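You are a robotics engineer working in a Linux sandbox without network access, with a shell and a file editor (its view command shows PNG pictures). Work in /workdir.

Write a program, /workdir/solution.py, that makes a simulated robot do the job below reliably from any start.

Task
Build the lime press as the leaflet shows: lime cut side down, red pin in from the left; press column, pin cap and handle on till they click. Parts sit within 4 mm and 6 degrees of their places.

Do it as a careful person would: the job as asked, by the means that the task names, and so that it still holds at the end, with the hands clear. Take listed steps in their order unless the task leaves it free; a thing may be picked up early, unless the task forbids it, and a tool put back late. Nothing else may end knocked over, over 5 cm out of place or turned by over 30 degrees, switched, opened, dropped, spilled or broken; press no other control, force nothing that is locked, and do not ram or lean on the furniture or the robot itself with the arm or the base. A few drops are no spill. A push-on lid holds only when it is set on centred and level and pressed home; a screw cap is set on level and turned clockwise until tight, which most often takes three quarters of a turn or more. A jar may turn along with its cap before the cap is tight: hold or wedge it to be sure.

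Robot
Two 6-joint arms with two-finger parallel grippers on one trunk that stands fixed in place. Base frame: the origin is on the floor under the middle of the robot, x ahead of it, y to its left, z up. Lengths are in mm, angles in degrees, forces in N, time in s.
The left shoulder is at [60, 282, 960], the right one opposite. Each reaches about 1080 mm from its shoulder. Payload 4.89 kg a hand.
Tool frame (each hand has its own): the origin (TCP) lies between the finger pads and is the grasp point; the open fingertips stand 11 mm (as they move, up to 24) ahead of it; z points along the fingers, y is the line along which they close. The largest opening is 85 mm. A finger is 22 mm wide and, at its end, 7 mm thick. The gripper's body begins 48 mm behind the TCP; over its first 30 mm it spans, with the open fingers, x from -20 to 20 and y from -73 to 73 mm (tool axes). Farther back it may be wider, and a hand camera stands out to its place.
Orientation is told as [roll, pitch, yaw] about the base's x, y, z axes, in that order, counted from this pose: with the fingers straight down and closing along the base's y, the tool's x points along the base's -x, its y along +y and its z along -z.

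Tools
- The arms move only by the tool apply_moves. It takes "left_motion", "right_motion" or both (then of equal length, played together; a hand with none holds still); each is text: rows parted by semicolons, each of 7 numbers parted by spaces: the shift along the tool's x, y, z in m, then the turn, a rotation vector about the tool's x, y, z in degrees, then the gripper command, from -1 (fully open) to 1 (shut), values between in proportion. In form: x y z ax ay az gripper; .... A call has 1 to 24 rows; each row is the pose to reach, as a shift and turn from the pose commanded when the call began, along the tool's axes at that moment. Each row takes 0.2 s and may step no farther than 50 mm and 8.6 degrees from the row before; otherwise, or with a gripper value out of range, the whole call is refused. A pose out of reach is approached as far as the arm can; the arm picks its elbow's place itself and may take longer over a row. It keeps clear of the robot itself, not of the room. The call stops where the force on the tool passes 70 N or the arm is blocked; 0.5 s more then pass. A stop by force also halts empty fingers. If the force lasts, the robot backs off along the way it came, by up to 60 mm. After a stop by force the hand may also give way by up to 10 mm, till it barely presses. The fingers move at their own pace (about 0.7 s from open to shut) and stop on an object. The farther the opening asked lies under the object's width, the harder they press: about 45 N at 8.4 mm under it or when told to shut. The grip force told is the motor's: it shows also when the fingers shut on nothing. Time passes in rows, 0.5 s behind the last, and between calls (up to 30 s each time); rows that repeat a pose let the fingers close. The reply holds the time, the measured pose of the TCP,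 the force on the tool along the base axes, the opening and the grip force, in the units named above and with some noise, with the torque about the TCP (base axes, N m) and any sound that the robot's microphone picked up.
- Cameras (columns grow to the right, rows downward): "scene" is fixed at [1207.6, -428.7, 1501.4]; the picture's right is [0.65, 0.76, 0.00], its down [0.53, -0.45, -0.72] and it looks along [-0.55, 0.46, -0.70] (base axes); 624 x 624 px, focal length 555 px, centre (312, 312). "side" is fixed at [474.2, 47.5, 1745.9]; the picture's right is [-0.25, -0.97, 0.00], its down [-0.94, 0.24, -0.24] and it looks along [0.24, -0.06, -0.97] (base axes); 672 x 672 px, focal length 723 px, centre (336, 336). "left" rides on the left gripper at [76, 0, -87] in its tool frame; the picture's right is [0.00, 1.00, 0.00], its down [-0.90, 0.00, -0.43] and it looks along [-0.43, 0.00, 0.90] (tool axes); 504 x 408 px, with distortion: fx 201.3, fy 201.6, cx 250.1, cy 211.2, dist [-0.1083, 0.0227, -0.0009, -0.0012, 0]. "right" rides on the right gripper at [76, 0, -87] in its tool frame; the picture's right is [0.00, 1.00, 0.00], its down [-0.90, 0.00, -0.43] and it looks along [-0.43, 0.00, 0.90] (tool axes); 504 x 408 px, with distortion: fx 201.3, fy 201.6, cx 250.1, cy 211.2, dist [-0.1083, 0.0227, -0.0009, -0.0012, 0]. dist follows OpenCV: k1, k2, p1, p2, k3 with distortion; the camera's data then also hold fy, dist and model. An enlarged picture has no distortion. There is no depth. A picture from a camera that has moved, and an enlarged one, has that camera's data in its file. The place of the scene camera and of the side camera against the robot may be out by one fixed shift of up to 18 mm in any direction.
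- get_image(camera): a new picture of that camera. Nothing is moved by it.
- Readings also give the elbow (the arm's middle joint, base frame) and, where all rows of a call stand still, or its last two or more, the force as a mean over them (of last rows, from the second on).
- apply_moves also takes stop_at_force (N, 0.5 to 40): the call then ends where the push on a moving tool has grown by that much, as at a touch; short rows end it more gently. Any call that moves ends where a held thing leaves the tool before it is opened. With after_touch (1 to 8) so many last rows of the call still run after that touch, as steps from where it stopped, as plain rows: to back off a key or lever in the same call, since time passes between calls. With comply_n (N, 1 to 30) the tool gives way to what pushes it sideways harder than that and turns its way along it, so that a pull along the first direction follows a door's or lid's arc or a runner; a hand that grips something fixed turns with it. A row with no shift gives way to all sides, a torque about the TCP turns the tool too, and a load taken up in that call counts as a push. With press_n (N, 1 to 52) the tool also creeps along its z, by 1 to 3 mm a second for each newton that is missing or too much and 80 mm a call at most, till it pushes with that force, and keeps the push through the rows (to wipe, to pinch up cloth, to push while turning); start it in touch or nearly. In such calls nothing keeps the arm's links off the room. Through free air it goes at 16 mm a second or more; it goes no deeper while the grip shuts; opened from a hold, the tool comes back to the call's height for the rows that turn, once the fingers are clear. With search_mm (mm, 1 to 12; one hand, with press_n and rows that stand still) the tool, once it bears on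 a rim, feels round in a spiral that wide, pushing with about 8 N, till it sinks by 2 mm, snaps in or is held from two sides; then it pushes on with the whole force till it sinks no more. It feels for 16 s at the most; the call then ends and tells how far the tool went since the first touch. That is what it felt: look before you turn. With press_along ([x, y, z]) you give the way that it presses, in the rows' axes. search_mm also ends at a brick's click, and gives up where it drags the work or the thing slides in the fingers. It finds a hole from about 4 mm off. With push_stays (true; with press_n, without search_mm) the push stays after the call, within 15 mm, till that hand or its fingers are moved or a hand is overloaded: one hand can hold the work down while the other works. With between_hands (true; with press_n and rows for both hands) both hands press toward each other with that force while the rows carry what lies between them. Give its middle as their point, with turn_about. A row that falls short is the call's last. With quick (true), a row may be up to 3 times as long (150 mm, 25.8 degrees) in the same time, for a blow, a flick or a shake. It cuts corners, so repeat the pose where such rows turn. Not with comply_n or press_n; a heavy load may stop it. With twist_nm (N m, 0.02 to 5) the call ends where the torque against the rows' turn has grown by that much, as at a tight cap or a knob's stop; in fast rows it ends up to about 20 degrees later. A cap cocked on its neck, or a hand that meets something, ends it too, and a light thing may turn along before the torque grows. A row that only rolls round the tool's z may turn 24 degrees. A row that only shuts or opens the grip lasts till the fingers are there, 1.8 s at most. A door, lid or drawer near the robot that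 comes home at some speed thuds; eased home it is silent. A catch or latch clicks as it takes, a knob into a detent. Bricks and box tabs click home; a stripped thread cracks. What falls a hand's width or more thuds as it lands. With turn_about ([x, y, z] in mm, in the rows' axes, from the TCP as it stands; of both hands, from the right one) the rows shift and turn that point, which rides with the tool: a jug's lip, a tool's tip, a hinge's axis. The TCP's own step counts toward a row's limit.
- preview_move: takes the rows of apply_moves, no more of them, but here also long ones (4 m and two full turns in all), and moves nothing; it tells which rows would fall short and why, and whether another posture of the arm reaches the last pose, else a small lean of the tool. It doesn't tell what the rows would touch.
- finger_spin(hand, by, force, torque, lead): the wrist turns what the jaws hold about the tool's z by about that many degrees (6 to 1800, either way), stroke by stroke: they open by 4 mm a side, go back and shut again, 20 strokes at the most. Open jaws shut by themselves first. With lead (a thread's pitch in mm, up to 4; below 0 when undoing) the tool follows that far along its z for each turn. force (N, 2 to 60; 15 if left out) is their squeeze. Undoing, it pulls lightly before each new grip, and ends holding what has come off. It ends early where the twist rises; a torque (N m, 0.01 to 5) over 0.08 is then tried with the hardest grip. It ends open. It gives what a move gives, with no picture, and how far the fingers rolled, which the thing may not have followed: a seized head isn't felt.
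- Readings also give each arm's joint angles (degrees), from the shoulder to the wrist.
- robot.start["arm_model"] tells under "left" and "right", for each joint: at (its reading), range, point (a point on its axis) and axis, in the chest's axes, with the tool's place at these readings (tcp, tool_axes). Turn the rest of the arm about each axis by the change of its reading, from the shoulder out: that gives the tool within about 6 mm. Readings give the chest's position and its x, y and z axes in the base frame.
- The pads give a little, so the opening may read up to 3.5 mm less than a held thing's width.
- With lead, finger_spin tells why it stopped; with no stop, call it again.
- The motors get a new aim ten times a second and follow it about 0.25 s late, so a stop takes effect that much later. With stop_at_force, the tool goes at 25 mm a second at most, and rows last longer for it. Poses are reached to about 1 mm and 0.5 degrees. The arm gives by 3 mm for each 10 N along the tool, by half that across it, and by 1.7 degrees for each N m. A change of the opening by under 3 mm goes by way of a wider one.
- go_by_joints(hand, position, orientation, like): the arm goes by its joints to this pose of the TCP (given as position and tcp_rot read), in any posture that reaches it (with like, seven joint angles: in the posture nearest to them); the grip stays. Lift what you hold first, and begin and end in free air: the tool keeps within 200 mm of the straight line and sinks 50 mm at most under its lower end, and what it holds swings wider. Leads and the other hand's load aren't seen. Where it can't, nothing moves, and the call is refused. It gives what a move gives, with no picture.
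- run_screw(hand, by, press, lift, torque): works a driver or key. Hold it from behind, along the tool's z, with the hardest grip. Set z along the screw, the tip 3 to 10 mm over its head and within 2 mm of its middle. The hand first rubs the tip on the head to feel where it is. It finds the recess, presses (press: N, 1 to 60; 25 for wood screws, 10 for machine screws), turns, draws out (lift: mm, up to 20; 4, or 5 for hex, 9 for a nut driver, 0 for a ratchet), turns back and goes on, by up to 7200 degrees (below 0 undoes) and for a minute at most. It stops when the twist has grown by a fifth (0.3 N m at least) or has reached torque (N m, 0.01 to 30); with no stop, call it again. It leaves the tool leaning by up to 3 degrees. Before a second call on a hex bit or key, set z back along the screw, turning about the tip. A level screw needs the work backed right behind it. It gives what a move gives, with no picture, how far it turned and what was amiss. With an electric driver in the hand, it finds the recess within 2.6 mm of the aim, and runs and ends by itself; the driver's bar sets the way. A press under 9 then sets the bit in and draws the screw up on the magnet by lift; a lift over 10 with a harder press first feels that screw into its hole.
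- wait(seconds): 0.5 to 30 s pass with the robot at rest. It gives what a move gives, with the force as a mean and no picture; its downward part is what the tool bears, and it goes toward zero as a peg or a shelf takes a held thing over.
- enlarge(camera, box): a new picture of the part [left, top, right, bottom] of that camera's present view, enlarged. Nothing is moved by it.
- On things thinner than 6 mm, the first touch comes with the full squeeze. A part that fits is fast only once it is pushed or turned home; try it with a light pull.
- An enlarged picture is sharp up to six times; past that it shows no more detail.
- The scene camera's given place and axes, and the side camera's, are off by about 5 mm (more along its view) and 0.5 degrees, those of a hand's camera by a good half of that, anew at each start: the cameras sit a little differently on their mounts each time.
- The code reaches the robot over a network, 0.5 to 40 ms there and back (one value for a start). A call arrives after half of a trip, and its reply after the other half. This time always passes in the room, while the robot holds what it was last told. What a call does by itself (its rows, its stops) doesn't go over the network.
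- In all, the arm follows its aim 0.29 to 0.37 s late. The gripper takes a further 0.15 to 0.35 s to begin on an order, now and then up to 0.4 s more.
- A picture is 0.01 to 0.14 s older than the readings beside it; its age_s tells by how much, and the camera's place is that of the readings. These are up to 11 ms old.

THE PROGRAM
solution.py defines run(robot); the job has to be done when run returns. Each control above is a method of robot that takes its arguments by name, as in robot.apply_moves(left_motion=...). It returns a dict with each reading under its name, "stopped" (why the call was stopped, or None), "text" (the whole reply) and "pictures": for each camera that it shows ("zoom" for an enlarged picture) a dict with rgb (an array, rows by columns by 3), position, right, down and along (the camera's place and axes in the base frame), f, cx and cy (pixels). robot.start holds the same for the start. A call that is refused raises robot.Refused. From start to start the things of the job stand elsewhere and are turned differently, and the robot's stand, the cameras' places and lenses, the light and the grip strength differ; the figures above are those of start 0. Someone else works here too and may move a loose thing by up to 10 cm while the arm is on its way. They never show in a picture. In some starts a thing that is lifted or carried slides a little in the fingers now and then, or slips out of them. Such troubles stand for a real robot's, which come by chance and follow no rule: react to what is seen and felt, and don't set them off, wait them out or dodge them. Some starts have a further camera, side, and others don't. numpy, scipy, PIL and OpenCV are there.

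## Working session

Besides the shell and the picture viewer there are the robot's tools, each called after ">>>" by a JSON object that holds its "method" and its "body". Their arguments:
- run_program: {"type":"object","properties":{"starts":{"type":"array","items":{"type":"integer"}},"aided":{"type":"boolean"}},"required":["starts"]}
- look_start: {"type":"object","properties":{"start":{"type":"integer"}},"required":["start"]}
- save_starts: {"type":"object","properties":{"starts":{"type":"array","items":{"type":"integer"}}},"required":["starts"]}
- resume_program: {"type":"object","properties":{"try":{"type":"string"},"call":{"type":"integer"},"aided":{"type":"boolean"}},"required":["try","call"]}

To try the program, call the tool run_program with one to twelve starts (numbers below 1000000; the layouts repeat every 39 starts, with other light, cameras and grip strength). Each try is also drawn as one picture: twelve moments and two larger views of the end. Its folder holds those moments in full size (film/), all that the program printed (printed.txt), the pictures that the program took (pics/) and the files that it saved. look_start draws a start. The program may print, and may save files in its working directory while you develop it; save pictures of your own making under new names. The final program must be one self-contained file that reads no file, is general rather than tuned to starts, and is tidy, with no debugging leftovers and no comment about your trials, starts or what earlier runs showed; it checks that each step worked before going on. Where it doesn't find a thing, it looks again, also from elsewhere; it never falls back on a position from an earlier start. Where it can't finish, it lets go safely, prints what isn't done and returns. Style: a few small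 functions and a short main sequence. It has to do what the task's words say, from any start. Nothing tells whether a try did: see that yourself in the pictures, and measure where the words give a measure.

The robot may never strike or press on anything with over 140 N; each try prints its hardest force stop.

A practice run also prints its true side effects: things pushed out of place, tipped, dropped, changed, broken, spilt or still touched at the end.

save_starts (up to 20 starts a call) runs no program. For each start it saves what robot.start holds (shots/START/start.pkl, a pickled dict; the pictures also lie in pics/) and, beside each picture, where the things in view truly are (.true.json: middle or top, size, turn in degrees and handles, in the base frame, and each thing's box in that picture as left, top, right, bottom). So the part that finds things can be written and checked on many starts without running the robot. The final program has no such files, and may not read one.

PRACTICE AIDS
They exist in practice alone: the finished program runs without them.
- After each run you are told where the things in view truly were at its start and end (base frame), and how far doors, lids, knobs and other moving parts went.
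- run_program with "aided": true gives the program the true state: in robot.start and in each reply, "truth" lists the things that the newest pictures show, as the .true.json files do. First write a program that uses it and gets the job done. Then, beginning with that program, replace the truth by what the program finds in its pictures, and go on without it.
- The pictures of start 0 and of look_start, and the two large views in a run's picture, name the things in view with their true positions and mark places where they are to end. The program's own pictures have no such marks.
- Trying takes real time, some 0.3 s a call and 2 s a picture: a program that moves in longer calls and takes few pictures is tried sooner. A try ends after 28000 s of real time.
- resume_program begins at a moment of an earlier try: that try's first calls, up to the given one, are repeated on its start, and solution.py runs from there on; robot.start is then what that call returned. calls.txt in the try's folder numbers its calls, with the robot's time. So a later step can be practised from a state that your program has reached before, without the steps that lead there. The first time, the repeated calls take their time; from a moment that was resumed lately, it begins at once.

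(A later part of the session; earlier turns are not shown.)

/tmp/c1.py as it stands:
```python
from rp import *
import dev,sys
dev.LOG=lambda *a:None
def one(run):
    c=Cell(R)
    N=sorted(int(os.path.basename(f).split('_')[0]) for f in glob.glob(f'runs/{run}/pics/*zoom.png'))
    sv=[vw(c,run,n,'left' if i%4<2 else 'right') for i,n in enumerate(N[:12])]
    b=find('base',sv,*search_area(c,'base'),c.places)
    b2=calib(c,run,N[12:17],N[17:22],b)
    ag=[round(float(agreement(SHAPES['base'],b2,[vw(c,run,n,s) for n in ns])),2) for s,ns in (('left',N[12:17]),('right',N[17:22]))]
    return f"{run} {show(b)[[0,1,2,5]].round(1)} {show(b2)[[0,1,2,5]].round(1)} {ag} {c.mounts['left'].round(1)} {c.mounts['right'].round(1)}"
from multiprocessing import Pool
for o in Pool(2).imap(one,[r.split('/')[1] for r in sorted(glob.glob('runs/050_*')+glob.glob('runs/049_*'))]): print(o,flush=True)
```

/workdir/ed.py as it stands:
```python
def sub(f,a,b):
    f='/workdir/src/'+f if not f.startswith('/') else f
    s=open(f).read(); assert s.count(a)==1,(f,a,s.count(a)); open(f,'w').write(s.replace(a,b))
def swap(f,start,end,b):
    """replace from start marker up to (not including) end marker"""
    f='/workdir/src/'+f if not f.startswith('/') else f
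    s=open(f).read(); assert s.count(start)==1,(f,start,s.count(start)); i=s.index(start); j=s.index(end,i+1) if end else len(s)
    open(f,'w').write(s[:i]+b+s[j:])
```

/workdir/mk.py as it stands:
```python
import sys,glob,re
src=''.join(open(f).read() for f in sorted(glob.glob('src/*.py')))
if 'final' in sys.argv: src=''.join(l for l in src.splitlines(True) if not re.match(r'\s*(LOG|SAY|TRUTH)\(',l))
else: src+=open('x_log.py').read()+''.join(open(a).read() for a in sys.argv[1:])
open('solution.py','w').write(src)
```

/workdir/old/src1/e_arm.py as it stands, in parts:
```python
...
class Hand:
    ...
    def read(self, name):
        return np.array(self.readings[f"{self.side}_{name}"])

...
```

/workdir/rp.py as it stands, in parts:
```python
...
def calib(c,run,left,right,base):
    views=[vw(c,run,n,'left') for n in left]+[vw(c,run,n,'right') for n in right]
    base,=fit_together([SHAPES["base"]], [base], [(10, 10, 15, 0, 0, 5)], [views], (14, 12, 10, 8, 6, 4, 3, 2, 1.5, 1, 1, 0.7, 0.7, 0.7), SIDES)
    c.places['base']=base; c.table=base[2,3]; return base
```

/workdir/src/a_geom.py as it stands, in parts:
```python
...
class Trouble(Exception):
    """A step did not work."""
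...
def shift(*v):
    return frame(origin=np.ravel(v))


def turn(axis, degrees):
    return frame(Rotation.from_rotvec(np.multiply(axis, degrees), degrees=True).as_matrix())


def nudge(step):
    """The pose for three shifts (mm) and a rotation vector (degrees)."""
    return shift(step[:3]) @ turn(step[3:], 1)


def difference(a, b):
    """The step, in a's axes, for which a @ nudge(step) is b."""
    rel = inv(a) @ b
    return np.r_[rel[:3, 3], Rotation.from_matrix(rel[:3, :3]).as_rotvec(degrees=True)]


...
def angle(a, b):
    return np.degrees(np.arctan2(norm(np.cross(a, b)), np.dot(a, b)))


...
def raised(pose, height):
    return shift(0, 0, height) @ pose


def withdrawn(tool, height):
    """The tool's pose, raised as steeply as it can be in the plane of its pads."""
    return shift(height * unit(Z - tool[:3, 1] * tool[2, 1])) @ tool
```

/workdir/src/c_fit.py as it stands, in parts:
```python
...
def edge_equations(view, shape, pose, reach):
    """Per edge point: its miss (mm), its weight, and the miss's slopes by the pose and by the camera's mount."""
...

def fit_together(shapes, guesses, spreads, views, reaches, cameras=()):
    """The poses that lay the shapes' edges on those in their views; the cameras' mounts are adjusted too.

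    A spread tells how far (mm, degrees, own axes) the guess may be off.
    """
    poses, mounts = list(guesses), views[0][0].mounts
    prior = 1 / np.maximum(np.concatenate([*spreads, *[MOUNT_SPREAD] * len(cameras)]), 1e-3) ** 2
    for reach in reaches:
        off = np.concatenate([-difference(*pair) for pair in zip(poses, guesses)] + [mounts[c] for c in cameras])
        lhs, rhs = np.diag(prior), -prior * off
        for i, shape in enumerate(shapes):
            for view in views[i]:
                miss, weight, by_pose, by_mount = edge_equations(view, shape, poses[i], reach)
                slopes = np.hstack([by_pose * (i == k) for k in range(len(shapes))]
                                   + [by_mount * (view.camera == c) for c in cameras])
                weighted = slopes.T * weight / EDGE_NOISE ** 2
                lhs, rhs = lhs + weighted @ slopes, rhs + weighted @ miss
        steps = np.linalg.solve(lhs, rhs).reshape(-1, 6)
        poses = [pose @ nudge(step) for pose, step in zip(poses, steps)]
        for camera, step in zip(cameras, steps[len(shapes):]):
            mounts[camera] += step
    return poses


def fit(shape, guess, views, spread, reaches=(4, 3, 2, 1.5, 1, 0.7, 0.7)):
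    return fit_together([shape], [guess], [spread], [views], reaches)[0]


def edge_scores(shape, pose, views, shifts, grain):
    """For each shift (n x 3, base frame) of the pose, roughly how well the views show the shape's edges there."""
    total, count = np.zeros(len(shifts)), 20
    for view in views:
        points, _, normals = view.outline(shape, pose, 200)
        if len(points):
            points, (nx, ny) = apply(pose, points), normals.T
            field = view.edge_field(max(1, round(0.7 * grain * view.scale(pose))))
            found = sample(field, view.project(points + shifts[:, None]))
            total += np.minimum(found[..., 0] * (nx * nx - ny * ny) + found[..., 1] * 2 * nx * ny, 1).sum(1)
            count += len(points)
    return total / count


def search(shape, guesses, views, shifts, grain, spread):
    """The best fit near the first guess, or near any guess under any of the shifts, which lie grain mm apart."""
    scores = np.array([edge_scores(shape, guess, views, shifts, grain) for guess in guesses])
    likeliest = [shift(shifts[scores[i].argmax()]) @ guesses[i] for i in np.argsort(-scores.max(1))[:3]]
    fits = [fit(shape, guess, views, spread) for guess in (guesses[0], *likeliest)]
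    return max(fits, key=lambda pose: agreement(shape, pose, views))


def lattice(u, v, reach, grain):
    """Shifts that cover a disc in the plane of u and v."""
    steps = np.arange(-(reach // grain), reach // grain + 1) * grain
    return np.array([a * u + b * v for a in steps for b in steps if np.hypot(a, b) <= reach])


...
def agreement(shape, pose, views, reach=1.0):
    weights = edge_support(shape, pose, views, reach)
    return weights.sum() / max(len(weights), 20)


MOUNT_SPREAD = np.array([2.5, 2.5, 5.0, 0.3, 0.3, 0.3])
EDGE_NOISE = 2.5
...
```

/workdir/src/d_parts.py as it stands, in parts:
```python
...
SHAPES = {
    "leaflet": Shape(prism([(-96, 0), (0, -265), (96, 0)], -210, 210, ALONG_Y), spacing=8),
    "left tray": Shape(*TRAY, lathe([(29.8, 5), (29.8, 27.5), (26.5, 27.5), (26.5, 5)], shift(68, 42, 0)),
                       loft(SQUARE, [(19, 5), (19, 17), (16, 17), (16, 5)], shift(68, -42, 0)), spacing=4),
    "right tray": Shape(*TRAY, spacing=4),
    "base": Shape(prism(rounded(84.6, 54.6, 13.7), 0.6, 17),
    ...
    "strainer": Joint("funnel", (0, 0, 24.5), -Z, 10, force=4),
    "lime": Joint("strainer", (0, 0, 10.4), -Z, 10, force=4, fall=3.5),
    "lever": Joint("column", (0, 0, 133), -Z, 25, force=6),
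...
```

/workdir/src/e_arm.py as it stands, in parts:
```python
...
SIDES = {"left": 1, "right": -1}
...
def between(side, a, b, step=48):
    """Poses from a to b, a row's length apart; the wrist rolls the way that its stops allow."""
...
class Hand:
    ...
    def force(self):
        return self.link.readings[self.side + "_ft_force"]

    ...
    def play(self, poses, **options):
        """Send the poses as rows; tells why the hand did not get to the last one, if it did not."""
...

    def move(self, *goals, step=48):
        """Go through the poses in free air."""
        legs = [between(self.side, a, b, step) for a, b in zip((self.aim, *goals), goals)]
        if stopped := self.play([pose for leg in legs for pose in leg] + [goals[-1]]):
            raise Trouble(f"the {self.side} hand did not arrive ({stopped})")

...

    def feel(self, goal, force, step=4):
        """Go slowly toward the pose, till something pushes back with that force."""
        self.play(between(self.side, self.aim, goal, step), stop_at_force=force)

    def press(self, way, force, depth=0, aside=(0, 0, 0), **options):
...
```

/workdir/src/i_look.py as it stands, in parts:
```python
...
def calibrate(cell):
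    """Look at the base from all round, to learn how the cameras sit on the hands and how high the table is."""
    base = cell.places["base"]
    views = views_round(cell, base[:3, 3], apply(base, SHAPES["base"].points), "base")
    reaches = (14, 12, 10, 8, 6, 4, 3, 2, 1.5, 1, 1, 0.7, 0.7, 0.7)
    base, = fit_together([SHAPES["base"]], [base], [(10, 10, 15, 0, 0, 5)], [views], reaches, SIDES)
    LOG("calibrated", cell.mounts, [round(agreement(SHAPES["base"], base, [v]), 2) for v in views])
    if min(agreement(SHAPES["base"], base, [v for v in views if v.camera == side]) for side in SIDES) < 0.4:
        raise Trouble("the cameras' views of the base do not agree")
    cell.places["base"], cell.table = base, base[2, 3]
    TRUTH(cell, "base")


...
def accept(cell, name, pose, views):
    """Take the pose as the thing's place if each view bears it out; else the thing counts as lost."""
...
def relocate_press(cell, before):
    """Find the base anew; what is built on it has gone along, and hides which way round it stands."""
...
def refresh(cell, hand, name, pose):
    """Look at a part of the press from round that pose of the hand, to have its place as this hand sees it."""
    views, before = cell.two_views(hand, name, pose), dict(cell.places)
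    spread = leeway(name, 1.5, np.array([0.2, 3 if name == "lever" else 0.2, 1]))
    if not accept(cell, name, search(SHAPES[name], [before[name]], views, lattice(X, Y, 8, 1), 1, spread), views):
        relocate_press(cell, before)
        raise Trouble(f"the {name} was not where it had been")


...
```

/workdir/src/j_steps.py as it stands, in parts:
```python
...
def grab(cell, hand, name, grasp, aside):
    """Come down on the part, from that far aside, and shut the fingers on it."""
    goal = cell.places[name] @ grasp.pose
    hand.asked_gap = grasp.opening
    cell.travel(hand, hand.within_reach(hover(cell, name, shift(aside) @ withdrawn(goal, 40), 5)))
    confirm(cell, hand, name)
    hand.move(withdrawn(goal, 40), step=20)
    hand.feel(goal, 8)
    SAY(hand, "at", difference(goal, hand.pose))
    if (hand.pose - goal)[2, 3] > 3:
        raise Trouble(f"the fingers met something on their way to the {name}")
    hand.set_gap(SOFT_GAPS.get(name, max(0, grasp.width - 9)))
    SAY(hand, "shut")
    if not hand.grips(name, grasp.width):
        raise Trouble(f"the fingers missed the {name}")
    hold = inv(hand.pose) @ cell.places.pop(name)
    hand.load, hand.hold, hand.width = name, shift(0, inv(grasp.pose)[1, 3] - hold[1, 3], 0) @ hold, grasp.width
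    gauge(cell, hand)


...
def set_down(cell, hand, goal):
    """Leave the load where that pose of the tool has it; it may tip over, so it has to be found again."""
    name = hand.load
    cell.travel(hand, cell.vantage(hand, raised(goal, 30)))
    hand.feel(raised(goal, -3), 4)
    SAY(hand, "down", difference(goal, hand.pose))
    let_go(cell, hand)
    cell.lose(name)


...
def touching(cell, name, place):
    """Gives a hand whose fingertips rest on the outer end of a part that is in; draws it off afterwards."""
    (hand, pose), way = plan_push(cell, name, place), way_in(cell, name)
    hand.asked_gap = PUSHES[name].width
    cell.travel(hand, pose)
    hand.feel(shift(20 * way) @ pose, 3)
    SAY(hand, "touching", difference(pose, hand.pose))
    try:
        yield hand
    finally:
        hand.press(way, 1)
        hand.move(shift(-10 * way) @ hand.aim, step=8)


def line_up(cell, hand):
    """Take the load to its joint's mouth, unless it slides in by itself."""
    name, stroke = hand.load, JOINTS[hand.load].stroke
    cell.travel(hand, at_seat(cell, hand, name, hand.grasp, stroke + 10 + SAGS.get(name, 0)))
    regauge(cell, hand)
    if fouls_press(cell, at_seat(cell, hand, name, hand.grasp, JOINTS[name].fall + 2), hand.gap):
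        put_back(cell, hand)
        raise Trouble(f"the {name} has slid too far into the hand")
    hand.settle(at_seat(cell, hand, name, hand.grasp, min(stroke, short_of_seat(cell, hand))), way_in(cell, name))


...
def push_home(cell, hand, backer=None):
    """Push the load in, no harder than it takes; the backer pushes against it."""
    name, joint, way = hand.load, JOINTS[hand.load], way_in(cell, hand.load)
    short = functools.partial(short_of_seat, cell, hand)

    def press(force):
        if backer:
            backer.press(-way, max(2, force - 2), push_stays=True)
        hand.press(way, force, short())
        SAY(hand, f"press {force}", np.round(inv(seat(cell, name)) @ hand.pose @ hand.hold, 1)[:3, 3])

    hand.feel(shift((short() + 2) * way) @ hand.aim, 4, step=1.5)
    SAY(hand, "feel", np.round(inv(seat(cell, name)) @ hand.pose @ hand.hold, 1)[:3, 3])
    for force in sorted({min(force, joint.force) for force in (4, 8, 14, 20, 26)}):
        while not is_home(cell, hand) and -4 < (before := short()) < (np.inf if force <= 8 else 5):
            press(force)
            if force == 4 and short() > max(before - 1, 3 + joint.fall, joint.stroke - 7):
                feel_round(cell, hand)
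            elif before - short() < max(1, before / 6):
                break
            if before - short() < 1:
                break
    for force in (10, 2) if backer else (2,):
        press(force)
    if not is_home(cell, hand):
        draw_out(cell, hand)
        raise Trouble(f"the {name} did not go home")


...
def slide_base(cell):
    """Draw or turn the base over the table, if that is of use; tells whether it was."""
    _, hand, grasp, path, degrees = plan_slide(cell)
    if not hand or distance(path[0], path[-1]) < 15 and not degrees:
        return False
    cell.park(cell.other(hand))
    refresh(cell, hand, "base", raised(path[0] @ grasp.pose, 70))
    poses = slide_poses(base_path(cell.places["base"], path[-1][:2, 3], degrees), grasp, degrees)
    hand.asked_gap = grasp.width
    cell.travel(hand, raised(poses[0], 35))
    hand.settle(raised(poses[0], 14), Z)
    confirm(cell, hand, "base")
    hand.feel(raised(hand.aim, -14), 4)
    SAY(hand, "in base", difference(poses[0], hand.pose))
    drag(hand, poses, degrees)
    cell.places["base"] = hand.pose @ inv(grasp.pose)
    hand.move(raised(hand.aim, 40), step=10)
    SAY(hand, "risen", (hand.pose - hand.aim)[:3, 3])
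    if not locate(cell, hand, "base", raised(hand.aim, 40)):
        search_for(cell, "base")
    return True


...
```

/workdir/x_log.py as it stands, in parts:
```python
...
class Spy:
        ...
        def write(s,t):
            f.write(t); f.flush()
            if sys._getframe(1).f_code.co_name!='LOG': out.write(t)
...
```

```bash
cd /workdir && cat > /tmp/p.py <<'E'
from ed import *
sub('d_parts.py','force=4, fall=3.5)','force=4, fall=4.5)')
sub('j_steps.py','JOINTS[name].fall + 2), hand.gap)','JOINTS[name].fall + 3), hand.gap)')
sub('j_steps.py','the {name} has slid too far into the hand','the {name} sits too deep in the hand')
sub('e_arm.py','''    def move(self, *goals, step=48):
        """Go through the poses in free air."""
        legs = [between(self.side, a, b, step) for a, b in zip((self.aim, *goals), goals)]
        if stopped := self.play([pose for leg in legs for pose in leg] + [goals[-1]]):
''','''    def course(self, goals, step):
        return [pose for a, b in zip((self.aim, *goals), goals) for pose in between(self.side, a, b, step)]

    def move(self, *goals, step=48):
        """Go through the poses in free air."""
        if stopped := self.play(self.course(goals, step) + [goals[-1]]):
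''')
sub('e_arm.py','''    def feel(self, goal, force, step=4):
        """Go slowly toward the pose, till something pushes back with that force."""
        self.play(between(self.side, self.aim, goal, step), stop_at_force=force)
''','''    def feel(self, *goals, force, step=4):
        """Go slowly through the poses, till something pushes back with that force."""
        self.play(self.course(goals, step), stop_at_force=force)
''')
sub('j_steps.py','''    hand.move(withdrawn(goal, 40), step=20)
    hand.feel(goal, 8)
''','''    hand.feel(withdrawn(goal, 40), goal, force=8)
''')
sub('j_steps.py','hand.feel(raised(goal, -3), 4)','hand.feel(raised(goal, -3), force=4)')
sub('j_steps.py','hand.feel(shift(20 * way) @ pose, 3)','hand.feel(shift(20 * way) @ pose, force=3)')
sub('j_steps.py','@ hand.aim, 4, step=1.5)','@ hand.aim, force=4, step=1.5)')
sub('j_steps.py','hand.feel(raised(hand.aim, -14), 4)','hand.feel(raised(hand.aim, -14), force=4)')
sub('i_look.py','''    reaches = (14, 12, 10, 8, 6, 4, 3, 2, 1.5, 1, 1, 0.7, 0.7, 0.7)
    base, = fit_together([SHAPES["base"]], [base], [(10, 10, 15, 0, 0, 5)], [views], reaches, SIDES)
''','''    for reaches in ((14, 12, 10, 8, 6, 4, 3, 2, 1.5, 1), (3, 2, 1.5, 1, 0.7, 0.7, 0.7)):
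        base = fit(SHAPES["base"], base, views, (10, 10, 15, 0, 0, 5), reaches, SIDES)
        base = max(base, base @ turn(Z, 180), key=lambda pose: agreement(SHAPES["base"], pose, views))
''')
sub('i_look.py','''    if not accept(cell, name, search(SHAPES[name], [before[name]], views, lattice(X, Y, 8, 1), 1, spread), views):
        relocate_press(cell, before)
        raise Trouble(f"the {name} was not where it had been")
''','''    guesses = [before[name] @ turn(Z, a) for a in ((0, 180) if cell.built == ["base"] else (0,))]
    if not accept(cell, name, search(SHAPES[name], guesses, views, lattice(X, Y, 8, 1), 1, spread), views):
        relocate_press(cell, before)
        raise Trouble(f"the {name} was not where it had been")
    if angle(cell.places[name][:3, 0], before[name][:3, 0]) > 90:
        raise Trouble(f"the {name} stands the other way round")
''')
swap('c_fit.py','def fit_together','def edge_scores','''def fit(shape, guess, views, spread, reaches=(4, 3, 2, 1.5, 1, 0.7, 0.7), cameras=()):
    """The pose that lays the shape's edges on those in the views; the named cameras' mounts are adjusted too.

    The spread tells how far (mm, degrees, own axes) the guess may be off.
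    """
    pose, mounts = guess, views[0].mounts
    prior = 1 / np.maximum(np.concatenate([spread, *[MOUNT_SPREAD] * len(cameras)]), 1e-3) ** 2
    for reach in reaches:
        lhs, rhs = np.diag(prior), prior * np.concatenate([difference(pose, guess), *[-mounts[c] for c in cameras]])
        for view in views:
            miss, weight, by_pose, by_mount = edge_equations(view, shape, pose, reach)
            slopes = np.hstack([by_pose] + [by_mount * (view.camera == c) for c in cameras])
            weighted = slopes.T * weight / EDGE_NOISE ** 2
            lhs, rhs = lhs + weighted @ slopes, rhs + weighted @ miss
        steps = np.linalg.solve(lhs, rhs).reshape(-1, 6)
        pose = pose @ nudge(steps[0])
        for camera, step in zip(cameras, steps[1:]):
            mounts[camera] += step
    return pose


''')
E
python3 - < /tmp/p.py; grep -n "\.feel(\|fit_together" src/*.py x_log.py | cut -c1-140
python3 - <<'E'
s=open('rp.py').read()
s=s.replace('''    base,=fit_together([SHAPES["base"]], [base], [(10, 10, 15, 0, 0, 5)], [views], (14, 12, 10, 8, 6, 4, 3, 2, 1.5, 1, 1, 0.7, 0.7, 0.7), SIDES)
    c.places['base']=base; c.table=base[2,3]; return base''','''    keep=dev.views_round; dev.views_round=lambda *a:views; dev.TRUTH=lambda *a:None; c.places['base']=base; calibrate(c); dev.views_round=keep
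    return c.places['base']''')
open('rp.py','w').write(s)
E
PYTHONPATH=.:$PYTHONPATH python3 /tmp/c1.py | cut -c1-100; python3 gaps.py 050_start617 050_start620
```

```text
src/j_steps.py:14:    hand.feel(withdrawn(goal, 40), goal, force=8)
src/j_steps.py:111:    hand.feel(raised(goal, -3), force=4)
src/j_steps.py:164:    hand.feel(shift(20 * way) @ pose, force=3)
src/j_steps.py:212:    hand.feel(shift((short() + 2) * way) @ hand.aim, force=4, step=1.5)
src/j_steps.py:339:    hand.feel(raised(hand.aim, -14), force=4)
049_start589 [895.  -33.3 738.1  -2.4] [893.4 -33.4 740.1  -3. ] [0.64, 0.59] [-0.6 -1.8  1.7 -0.  -
049_start590 [862.   12.7 736.8  16.4] [857.2  15.2 740.   15.3] [0.52, 0.57] [-1.7 -2.3  5.6  0.   
049_start593 [851.5 -37.8 734.   -7.9] [848.6 -37.3 740.   -7.8] [0.6, 0.59] [-1.1 -1.   1.2  0.  -0
049_start596 [ 738.9  -33.1  741.  -159. ] [ 743.   -33.8  740.  -158.7] [0.6, 0.61] [-0.8  2.9 -0.5
049_start597 [891.6 -20.7 737.8   4.3] [888.8 -24.3 740.3   4.6] [0.61, 0.58] [-3.3 -1.4 -2.1 -0.1 -
049_start599 [725.4  11.4 735.4  -6. ] [724.6  13.7 740.2  -5.8] [0.59, 0.52] [-1.8 -0.1  1.7  0.2 -
049_start602 [803.3 -78.  741.5  -0. ] [802.  -77.  740.2   0.6] [0.52, 0.65] [-1.1  1.7 -9.  -0.1  
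049_start603 [775.8 -48.1 740.5   3.2] [779.3 -50.8 740.    2.8] [0.59, 0.57] [ 1.9  0.6 -5.4 -0.  -
049_start604 [852.9  13.  741.9 162.6] [850.9  13.9 739.6 163.1] [0.57, 0.59] [ 5.   0.1 -6.7 -0.1  
049_start605 [772.2 -69.8 732.6   4. ] [768.6 -71.7 739.9   3.7] [0.53, 0.61] [ 0.7  1.7 -7.2  0.  -
049_start606 [753.7  26.7 738.6  -2.1] [753.9  25.  740.2  -2.6] [0.59, 0.67] [-2.4 -0.7  4.1 -0.  -
049_start607 [684.6 -37.  739.7 170.9] [682.4 -36.5 740.  170.9] [0.47, 0.56] [ 0.6 -1.  -1.8 -0.1 -
050_start608 [769.3  -9.4 740.6  -0.1] [771.9  -4.4 740.2   0.3] [0.54, 0.63] [ 1.7  0.6  1.1 -0.   
050_start609 [732.4 -36.8 744.    3.8] [732.7 -36.8 740.    3.9] [0.57, 0.61] [ 1.2  1.5  8.  -0.1 -
050_start610 [732.8  25.2 745.8   4.1] [736.8  24.6 740.5   3.7] [0.59, 0.63] [ 1.8  0.3  4.5 -0.1 -
050_start611 [777.1  14.6 742.4  -3.2] [779.4  14.8 739.9  -5.8] [0.6, 0.62] [ 3.2  1.4  0.6 -0.1 -0
050_start613 [696.7  20.7 734.6   1.7] [696.8  18.6 739.9   2.5] [0.6, 0.61] [-3.2  0.2  0.2  0.1 -0
050_start614 [766.6  35.5 737.2   2.4] [767.6  31.3 740.    2.5] [0.56, 0.55] [-2.4  0.1 -5.1 -0.2 -
050_start615 [ 558.2  -79.8  741.9 -167.9] [ 559.   -81.7  740.2 -167.3] [0.59, 0.62] [-1.5  0.6 -0.
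050_start616 [809.5 -76.9 736.8 178.8] [805.8 -80.1 740.2 178.6] [0.48, 0.65] [-0.7  2.  -5.   0.  -
050_start617 [ 707.2   10.2  739.  -176.6] [ 706.6   10.5  740.4 -176.4] [0.46, 0.6] [-2.6 -1.9  7.1
050_start618 [849.4 -85.  735.1 169.7] [850.8 -85.5 739.8 -10.6] [0.58, 0.61] [ 0.5  1.9 -3.3 -0.1 -
050_start619 [809.8  -0.2 738.1  -4.5] [810.3   1.2 740.1  -4.4] [0.61, 0.57] [-1.2 -1.5  2.7 -0.1  
050_start620 [733.2 -87.1 737.6   0.6] [731.5 -90.1 740.    0.6] [0.61, 0.59] [-1.9 -0.7 -3.4  0.1 -
050_start617 56:914 58:914 62:860 68:1151 69:1151 70:1151 71:1151 75:1150 76:1150 77:1149 78:1149 81:1151 82:1151 83:1149 84:1149 90:915 92:913 95:860 112:925 114:925 117:980 119:980 121:1013 123:1014 126:1014 130:940 134:993 150:901 152:901 154:908 157:908 159:890 163:844 167:888 177:897 179:898 182:1039 184:1038 187:912 189:911 191:913 195:869 199:1028 211:1017 213:1016 215:961 218:964 220:932 222:930 224:914 228:990 231:998 233:1048 235:999 237:1031 241:991 243:1002 245:1050 247:1001 249:1032 253:972 255:973 258:973 260:972 262:930 264:913 267:923 271:878 274:964 282:978 284:977 287:980 289:980 291:901 293:902 296:902 300:857 303:971 310:990 313:992 315:999 317:999 319:911 321:911 323:910 327:867 331:989 339:1013 341:1011 343:1031 345:1031 347:971 349:915 351:914 356:869 359:1019 377:1024 379:1024 382:976 384:977 386:858 388:859 391:860 395:816 398:936 408:977 411:978 414:963 416:967 418:844 420:870 424:991 426:1000 429:1049 431:1265 433:1032 436:992 438:1000 440:1049 442:1001 444:1032 448:1149 449:1149 450:1150 451:1150 454:1151 455:1151 456:1150 457:1150 460:1150 461:1150 462:1147 463:1147 467:992 469:1000 471:1049 474:1009 476:1033 479:991 481:1000 483:1049 485:1001 487:1032 491:991 493:1000 495:1049 497:1008 499:1034 502:993 504:1001 506:1048 508:1001 510:1033 514:966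 516:965 518:859 520:858 522:860 526:816 529:939 553:999 555:1001 557:910 559:907 561:909 565:863 569:978
050_start620 54:979 56:979 59:1011 61:1011 64:1012 69:939 73:990 85:901 87:900 89:907 92:907 94:906 99:860 102:904 111:913 113:912 117:1023 119:1023 121:899 123:900 126:899 130:854 134:1013 145:1002 148:1002 150:976 152:976 154:913 157:909 159:912 163:868 167:966 175:978 178:979 181:980 183:979 186:905 188:904 190:904 194:859 204:991 207:1000 209:1049 211:1001 213:1032 217:992 219:1001 221:1050 223:1001 226:1033 229:992 232:1001 234:1049 236:1000 238:1033 242:992 244:1001 246:1049 248:1001 250:1033 254:961 256:960 258:980 260:981 262:906 264:908 266:905 271:861 274:971 282:990 284:991 287:984 289:983 291:898 293:897 295:896 299:851 302:974 312:997 314:1000 316:1030 318:1030 320:970 322:916 325:914 329:870 338:991 341:1000 343:1048 345:1001 347:1031 350:992 352:1001 355:1048 357:1001 359:1032 362:995 364:995 367:1029 369:1029 371:998 373:908 375:919 383:1031 385:1031 387:999 389:905 391:861 396:818 399:951 407:954 409:955 413:977 415:976 417:858 419:858 421:860 425:814 433:991 435:1000 438:1049 440:1000 442:1031 445:992 447:1001 449:1049 451:1001 453:1032 457:1028 459:1028 462:976 464:976 466:859 468:859 470:859 474:814 477:936 486:976 488:976 491:965 493:965 495:860 497:858 499:859 503:814 506:936 528:998 531:1001 533:906 535:907 537:907 541:862 544:978
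```

```bash
cd /workdir && python3 mk.py final && python3 lint.py; wc -l solution.py; diff solution.py old/final_050.py
```

```text
2006 lines; long: []
used once: ['run']
undefined: set()
unused in edges {'screens', 'most', 'eye'}
longest: [(26, '__init__'), (25, 'push_home'), (25, 'find_fallen'), (20, 'approach'), (19, 'slide_base'), (19, 'plan_relay'), (19, 'fit'), (19, 'candidates')]
leftovers: []
2006 solution.py
311,312c311,312
< def fit(shape, guess, views, spread, reaches=(4, 3, 2, 1.5, 1, 0.7, 0.7), cameras=()):
<     """The pose that lays the shape's edges on those in the views; the named cameras' mounts are adjusted too.
---
> def fit_together(shapes, guesses, spreads, views, reaches, cameras=()):
>     """The poses that lay the shapes' edges on those in their views; the cameras' mounts are adjusted too.
314c314
<     The spread tells how far (mm, degrees, own axes) the guess may be off.
---
>     A spread tells how far (mm, degrees, own axes) the guess may be off.
316,317c316,317
<     pose, mounts = guess, views[0].mounts
<     prior = 1 / np.maximum(np.concatenate([spread, *[MOUNT_SPREAD] * len(cameras)]), 1e-3) ** 2
---
>     poses, mounts = list(guesses), views[0][0].mounts
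>     prior = 1 / np.maximum(np.concatenate([*spreads, *[MOUNT_SPREAD] * len(cameras)]), 1e-3) ** 2
319,324c319,327
<         lhs, rhs = np.diag(prior), prior * np.concatenate([difference(pose, guess), *[-mounts[c] for c in cameras]])
<         for view in views:
<             miss, weight, by_pose, by_mount = edge_equations(view, shape, pose, reach)
<             slopes = np.hstack([by_pose] + [by_mount * (view.camera == c) for c in cameras])
<             weighted = slopes.T * weight / EDGE_NOISE ** 2
<             lhs, rhs = lhs + weighted @ slopes, rhs + weighted @ miss
---
>         off = np.concatenate([-difference(*pair) for pair in zip(poses, guesses)] + [mounts[c] for c in cameras])
>         lhs, rhs = np.diag(prior), -prior * off
>         for i, shape in enumerate(shapes):
>             for view in views[i]:
>                 miss, weight, by_pose, by_mount = edge_equations(view, shape, poses[i], reach)
>                 slopes = np.hstack([by_pose * (i == k) for k in range(len(shapes))]
>                                    + [by_mount * (view.camera == c) for c in cameras])
>                 weighted = slopes.T * weight / EDGE_NOISE ** 2
>                 lhs, rhs = lhs + weighted @ slopes, rhs + weighted @ miss
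326,327c329,330
<         pose = pose @ nudge(steps[0])
<         for camera, step in zip(cameras, steps[1:]):
---
>         poses = [pose @ nudge(step) for pose, step in zip(poses, steps)]
>         for camera, step in zip(cameras, steps[len(shapes):]):
329c332,336
<     return pose
---
>     return poses
> 
> 
> def fit(shape, guess, views, spread, reaches=(4, 3, 2, 1.5, 1, 0.7, 0.7)):
>     return fit_together([shape], [guess], [spread], [views], reaches)[0]
491c498
<     "lime": Joint("strainer", (0, 0, 10.4), -Z, 10, force=4, fall=4.5),
---
>     "lime": Joint("strainer", (0, 0, 10.4), -Z, 10, force=4, fall=3.5),
700,702d706
<     def course(self, goals, step):
<         return [pose for a, b in zip((self.aim, *goals), goals) for pose in between(self.side, a, b, step)]
< 
705c709,710
<         if stopped := self.play(self.course(goals, step) + [goals[-1]]):
---
>         legs = [between(self.side, a, b, step) for a, b in zip((self.aim, *goals), goals)]
>         if stopped := self.play([pose for leg in legs for pose in leg] + [goals[-1]]):
716,718c721,723
<     def feel(self, *goals, force, step=4):
<         """Go slowly through the poses, till something pushes back with that force."""
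<         self.play(self.course(goals, step), stop_at_force=force)
---
>     def feel(self, goal, force, step=4):
>         """Go slowly toward the pose, till something pushes back with that force."""
>         self.play(between(self.side, self.aim, goal, step), stop_at_force=force)
1452,1454c1457,1458
<     for reaches in ((14, 12, 10, 8, 6, 4, 3, 2, 1.5, 1), (3, 2, 1.5, 1, 0.7, 0.7, 0.7)):
<         base = fit(SHAPES["base"], base, views, (10, 10, 15, 0, 0, 5), reaches, SIDES)
<         base = max(base, base @ turn(Z, 180), key=lambda pose: agreement(SHAPES["base"], pose, views))
---
>     reaches = (14, 12, 10, 8, 6, 4, 3, 2, 1.5, 1, 1, 0.7, 0.7, 0.7)
>     base, = fit_together([SHAPES["base"]], [base], [(10, 10, 15, 0, 0, 5)], [views], reaches, SIDES)
1583,1584c1587
<     guesses = [before[name] @ turn(Z, a) for a in ((0, 180) if cell.built == ["base"] else (0,))]
<     if not accept(cell, name, search(SHAPES[name], guesses, views, lattice(X, Y, 8, 1), 1, spread), views):
---
>     if not accept(cell, name, search(SHAPES[name], [before[name]], views, lattice(X, Y, 8, 1), 1, spread), views):
1587,1588d1589
<     if angle(cell.places[name][:3, 0], before[name][:3, 0]) > 90:
<         raise Trouble(f"the {name} stands the other way round")
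1633c1634,1635
<     hand.feel(withdrawn(goal, 40), goal, force=8)
---
>     hand.move(withdrawn(goal, 40), step=20)
>     hand.feel(goal, 8)
1728c1730
<     hand.feel(raised(goal, -3), force=4)
---
>     hand.feel(raised(goal, -3), 4)
1780c1782
<     hand.feel(shift(20 * way) @ pose, force=3)
---
>     hand.feel(shift(20 * way) @ pose, 3)
1793c1795
<     if fouls_press(cell, at_seat(cell, hand, name, hand.grasp, JOINTS[name].fall + 3), hand.gap):
---
>     if fouls_press(cell, at_seat(cell, hand, name, hand.grasp, JOINTS[name].fall + 2), hand.gap):
1795c1797
<         raise Trouble(f"the {name} sits too deep in the hand")
---
>         raise Trouble(f"the {name} has slid too far into the hand")
1825c1827
<     hand.feel(shift((short() + 2) * way) @ hand.aim, force=4, step=1.5)
---
>     hand.feel(shift((short() + 2) * way) @ hand.aim, 4, step=1.5)
1947c1949
<     hand.feel(raised(hand.aim, -14), force=4)
---
>     hand.feel(raised(hand.aim, -14), 4)
```

```bash
cd /workdir && cp solution.py old/final_051.py && rm -rf old/src12 && cp -r src old/src12
```

```text
(no output)
```

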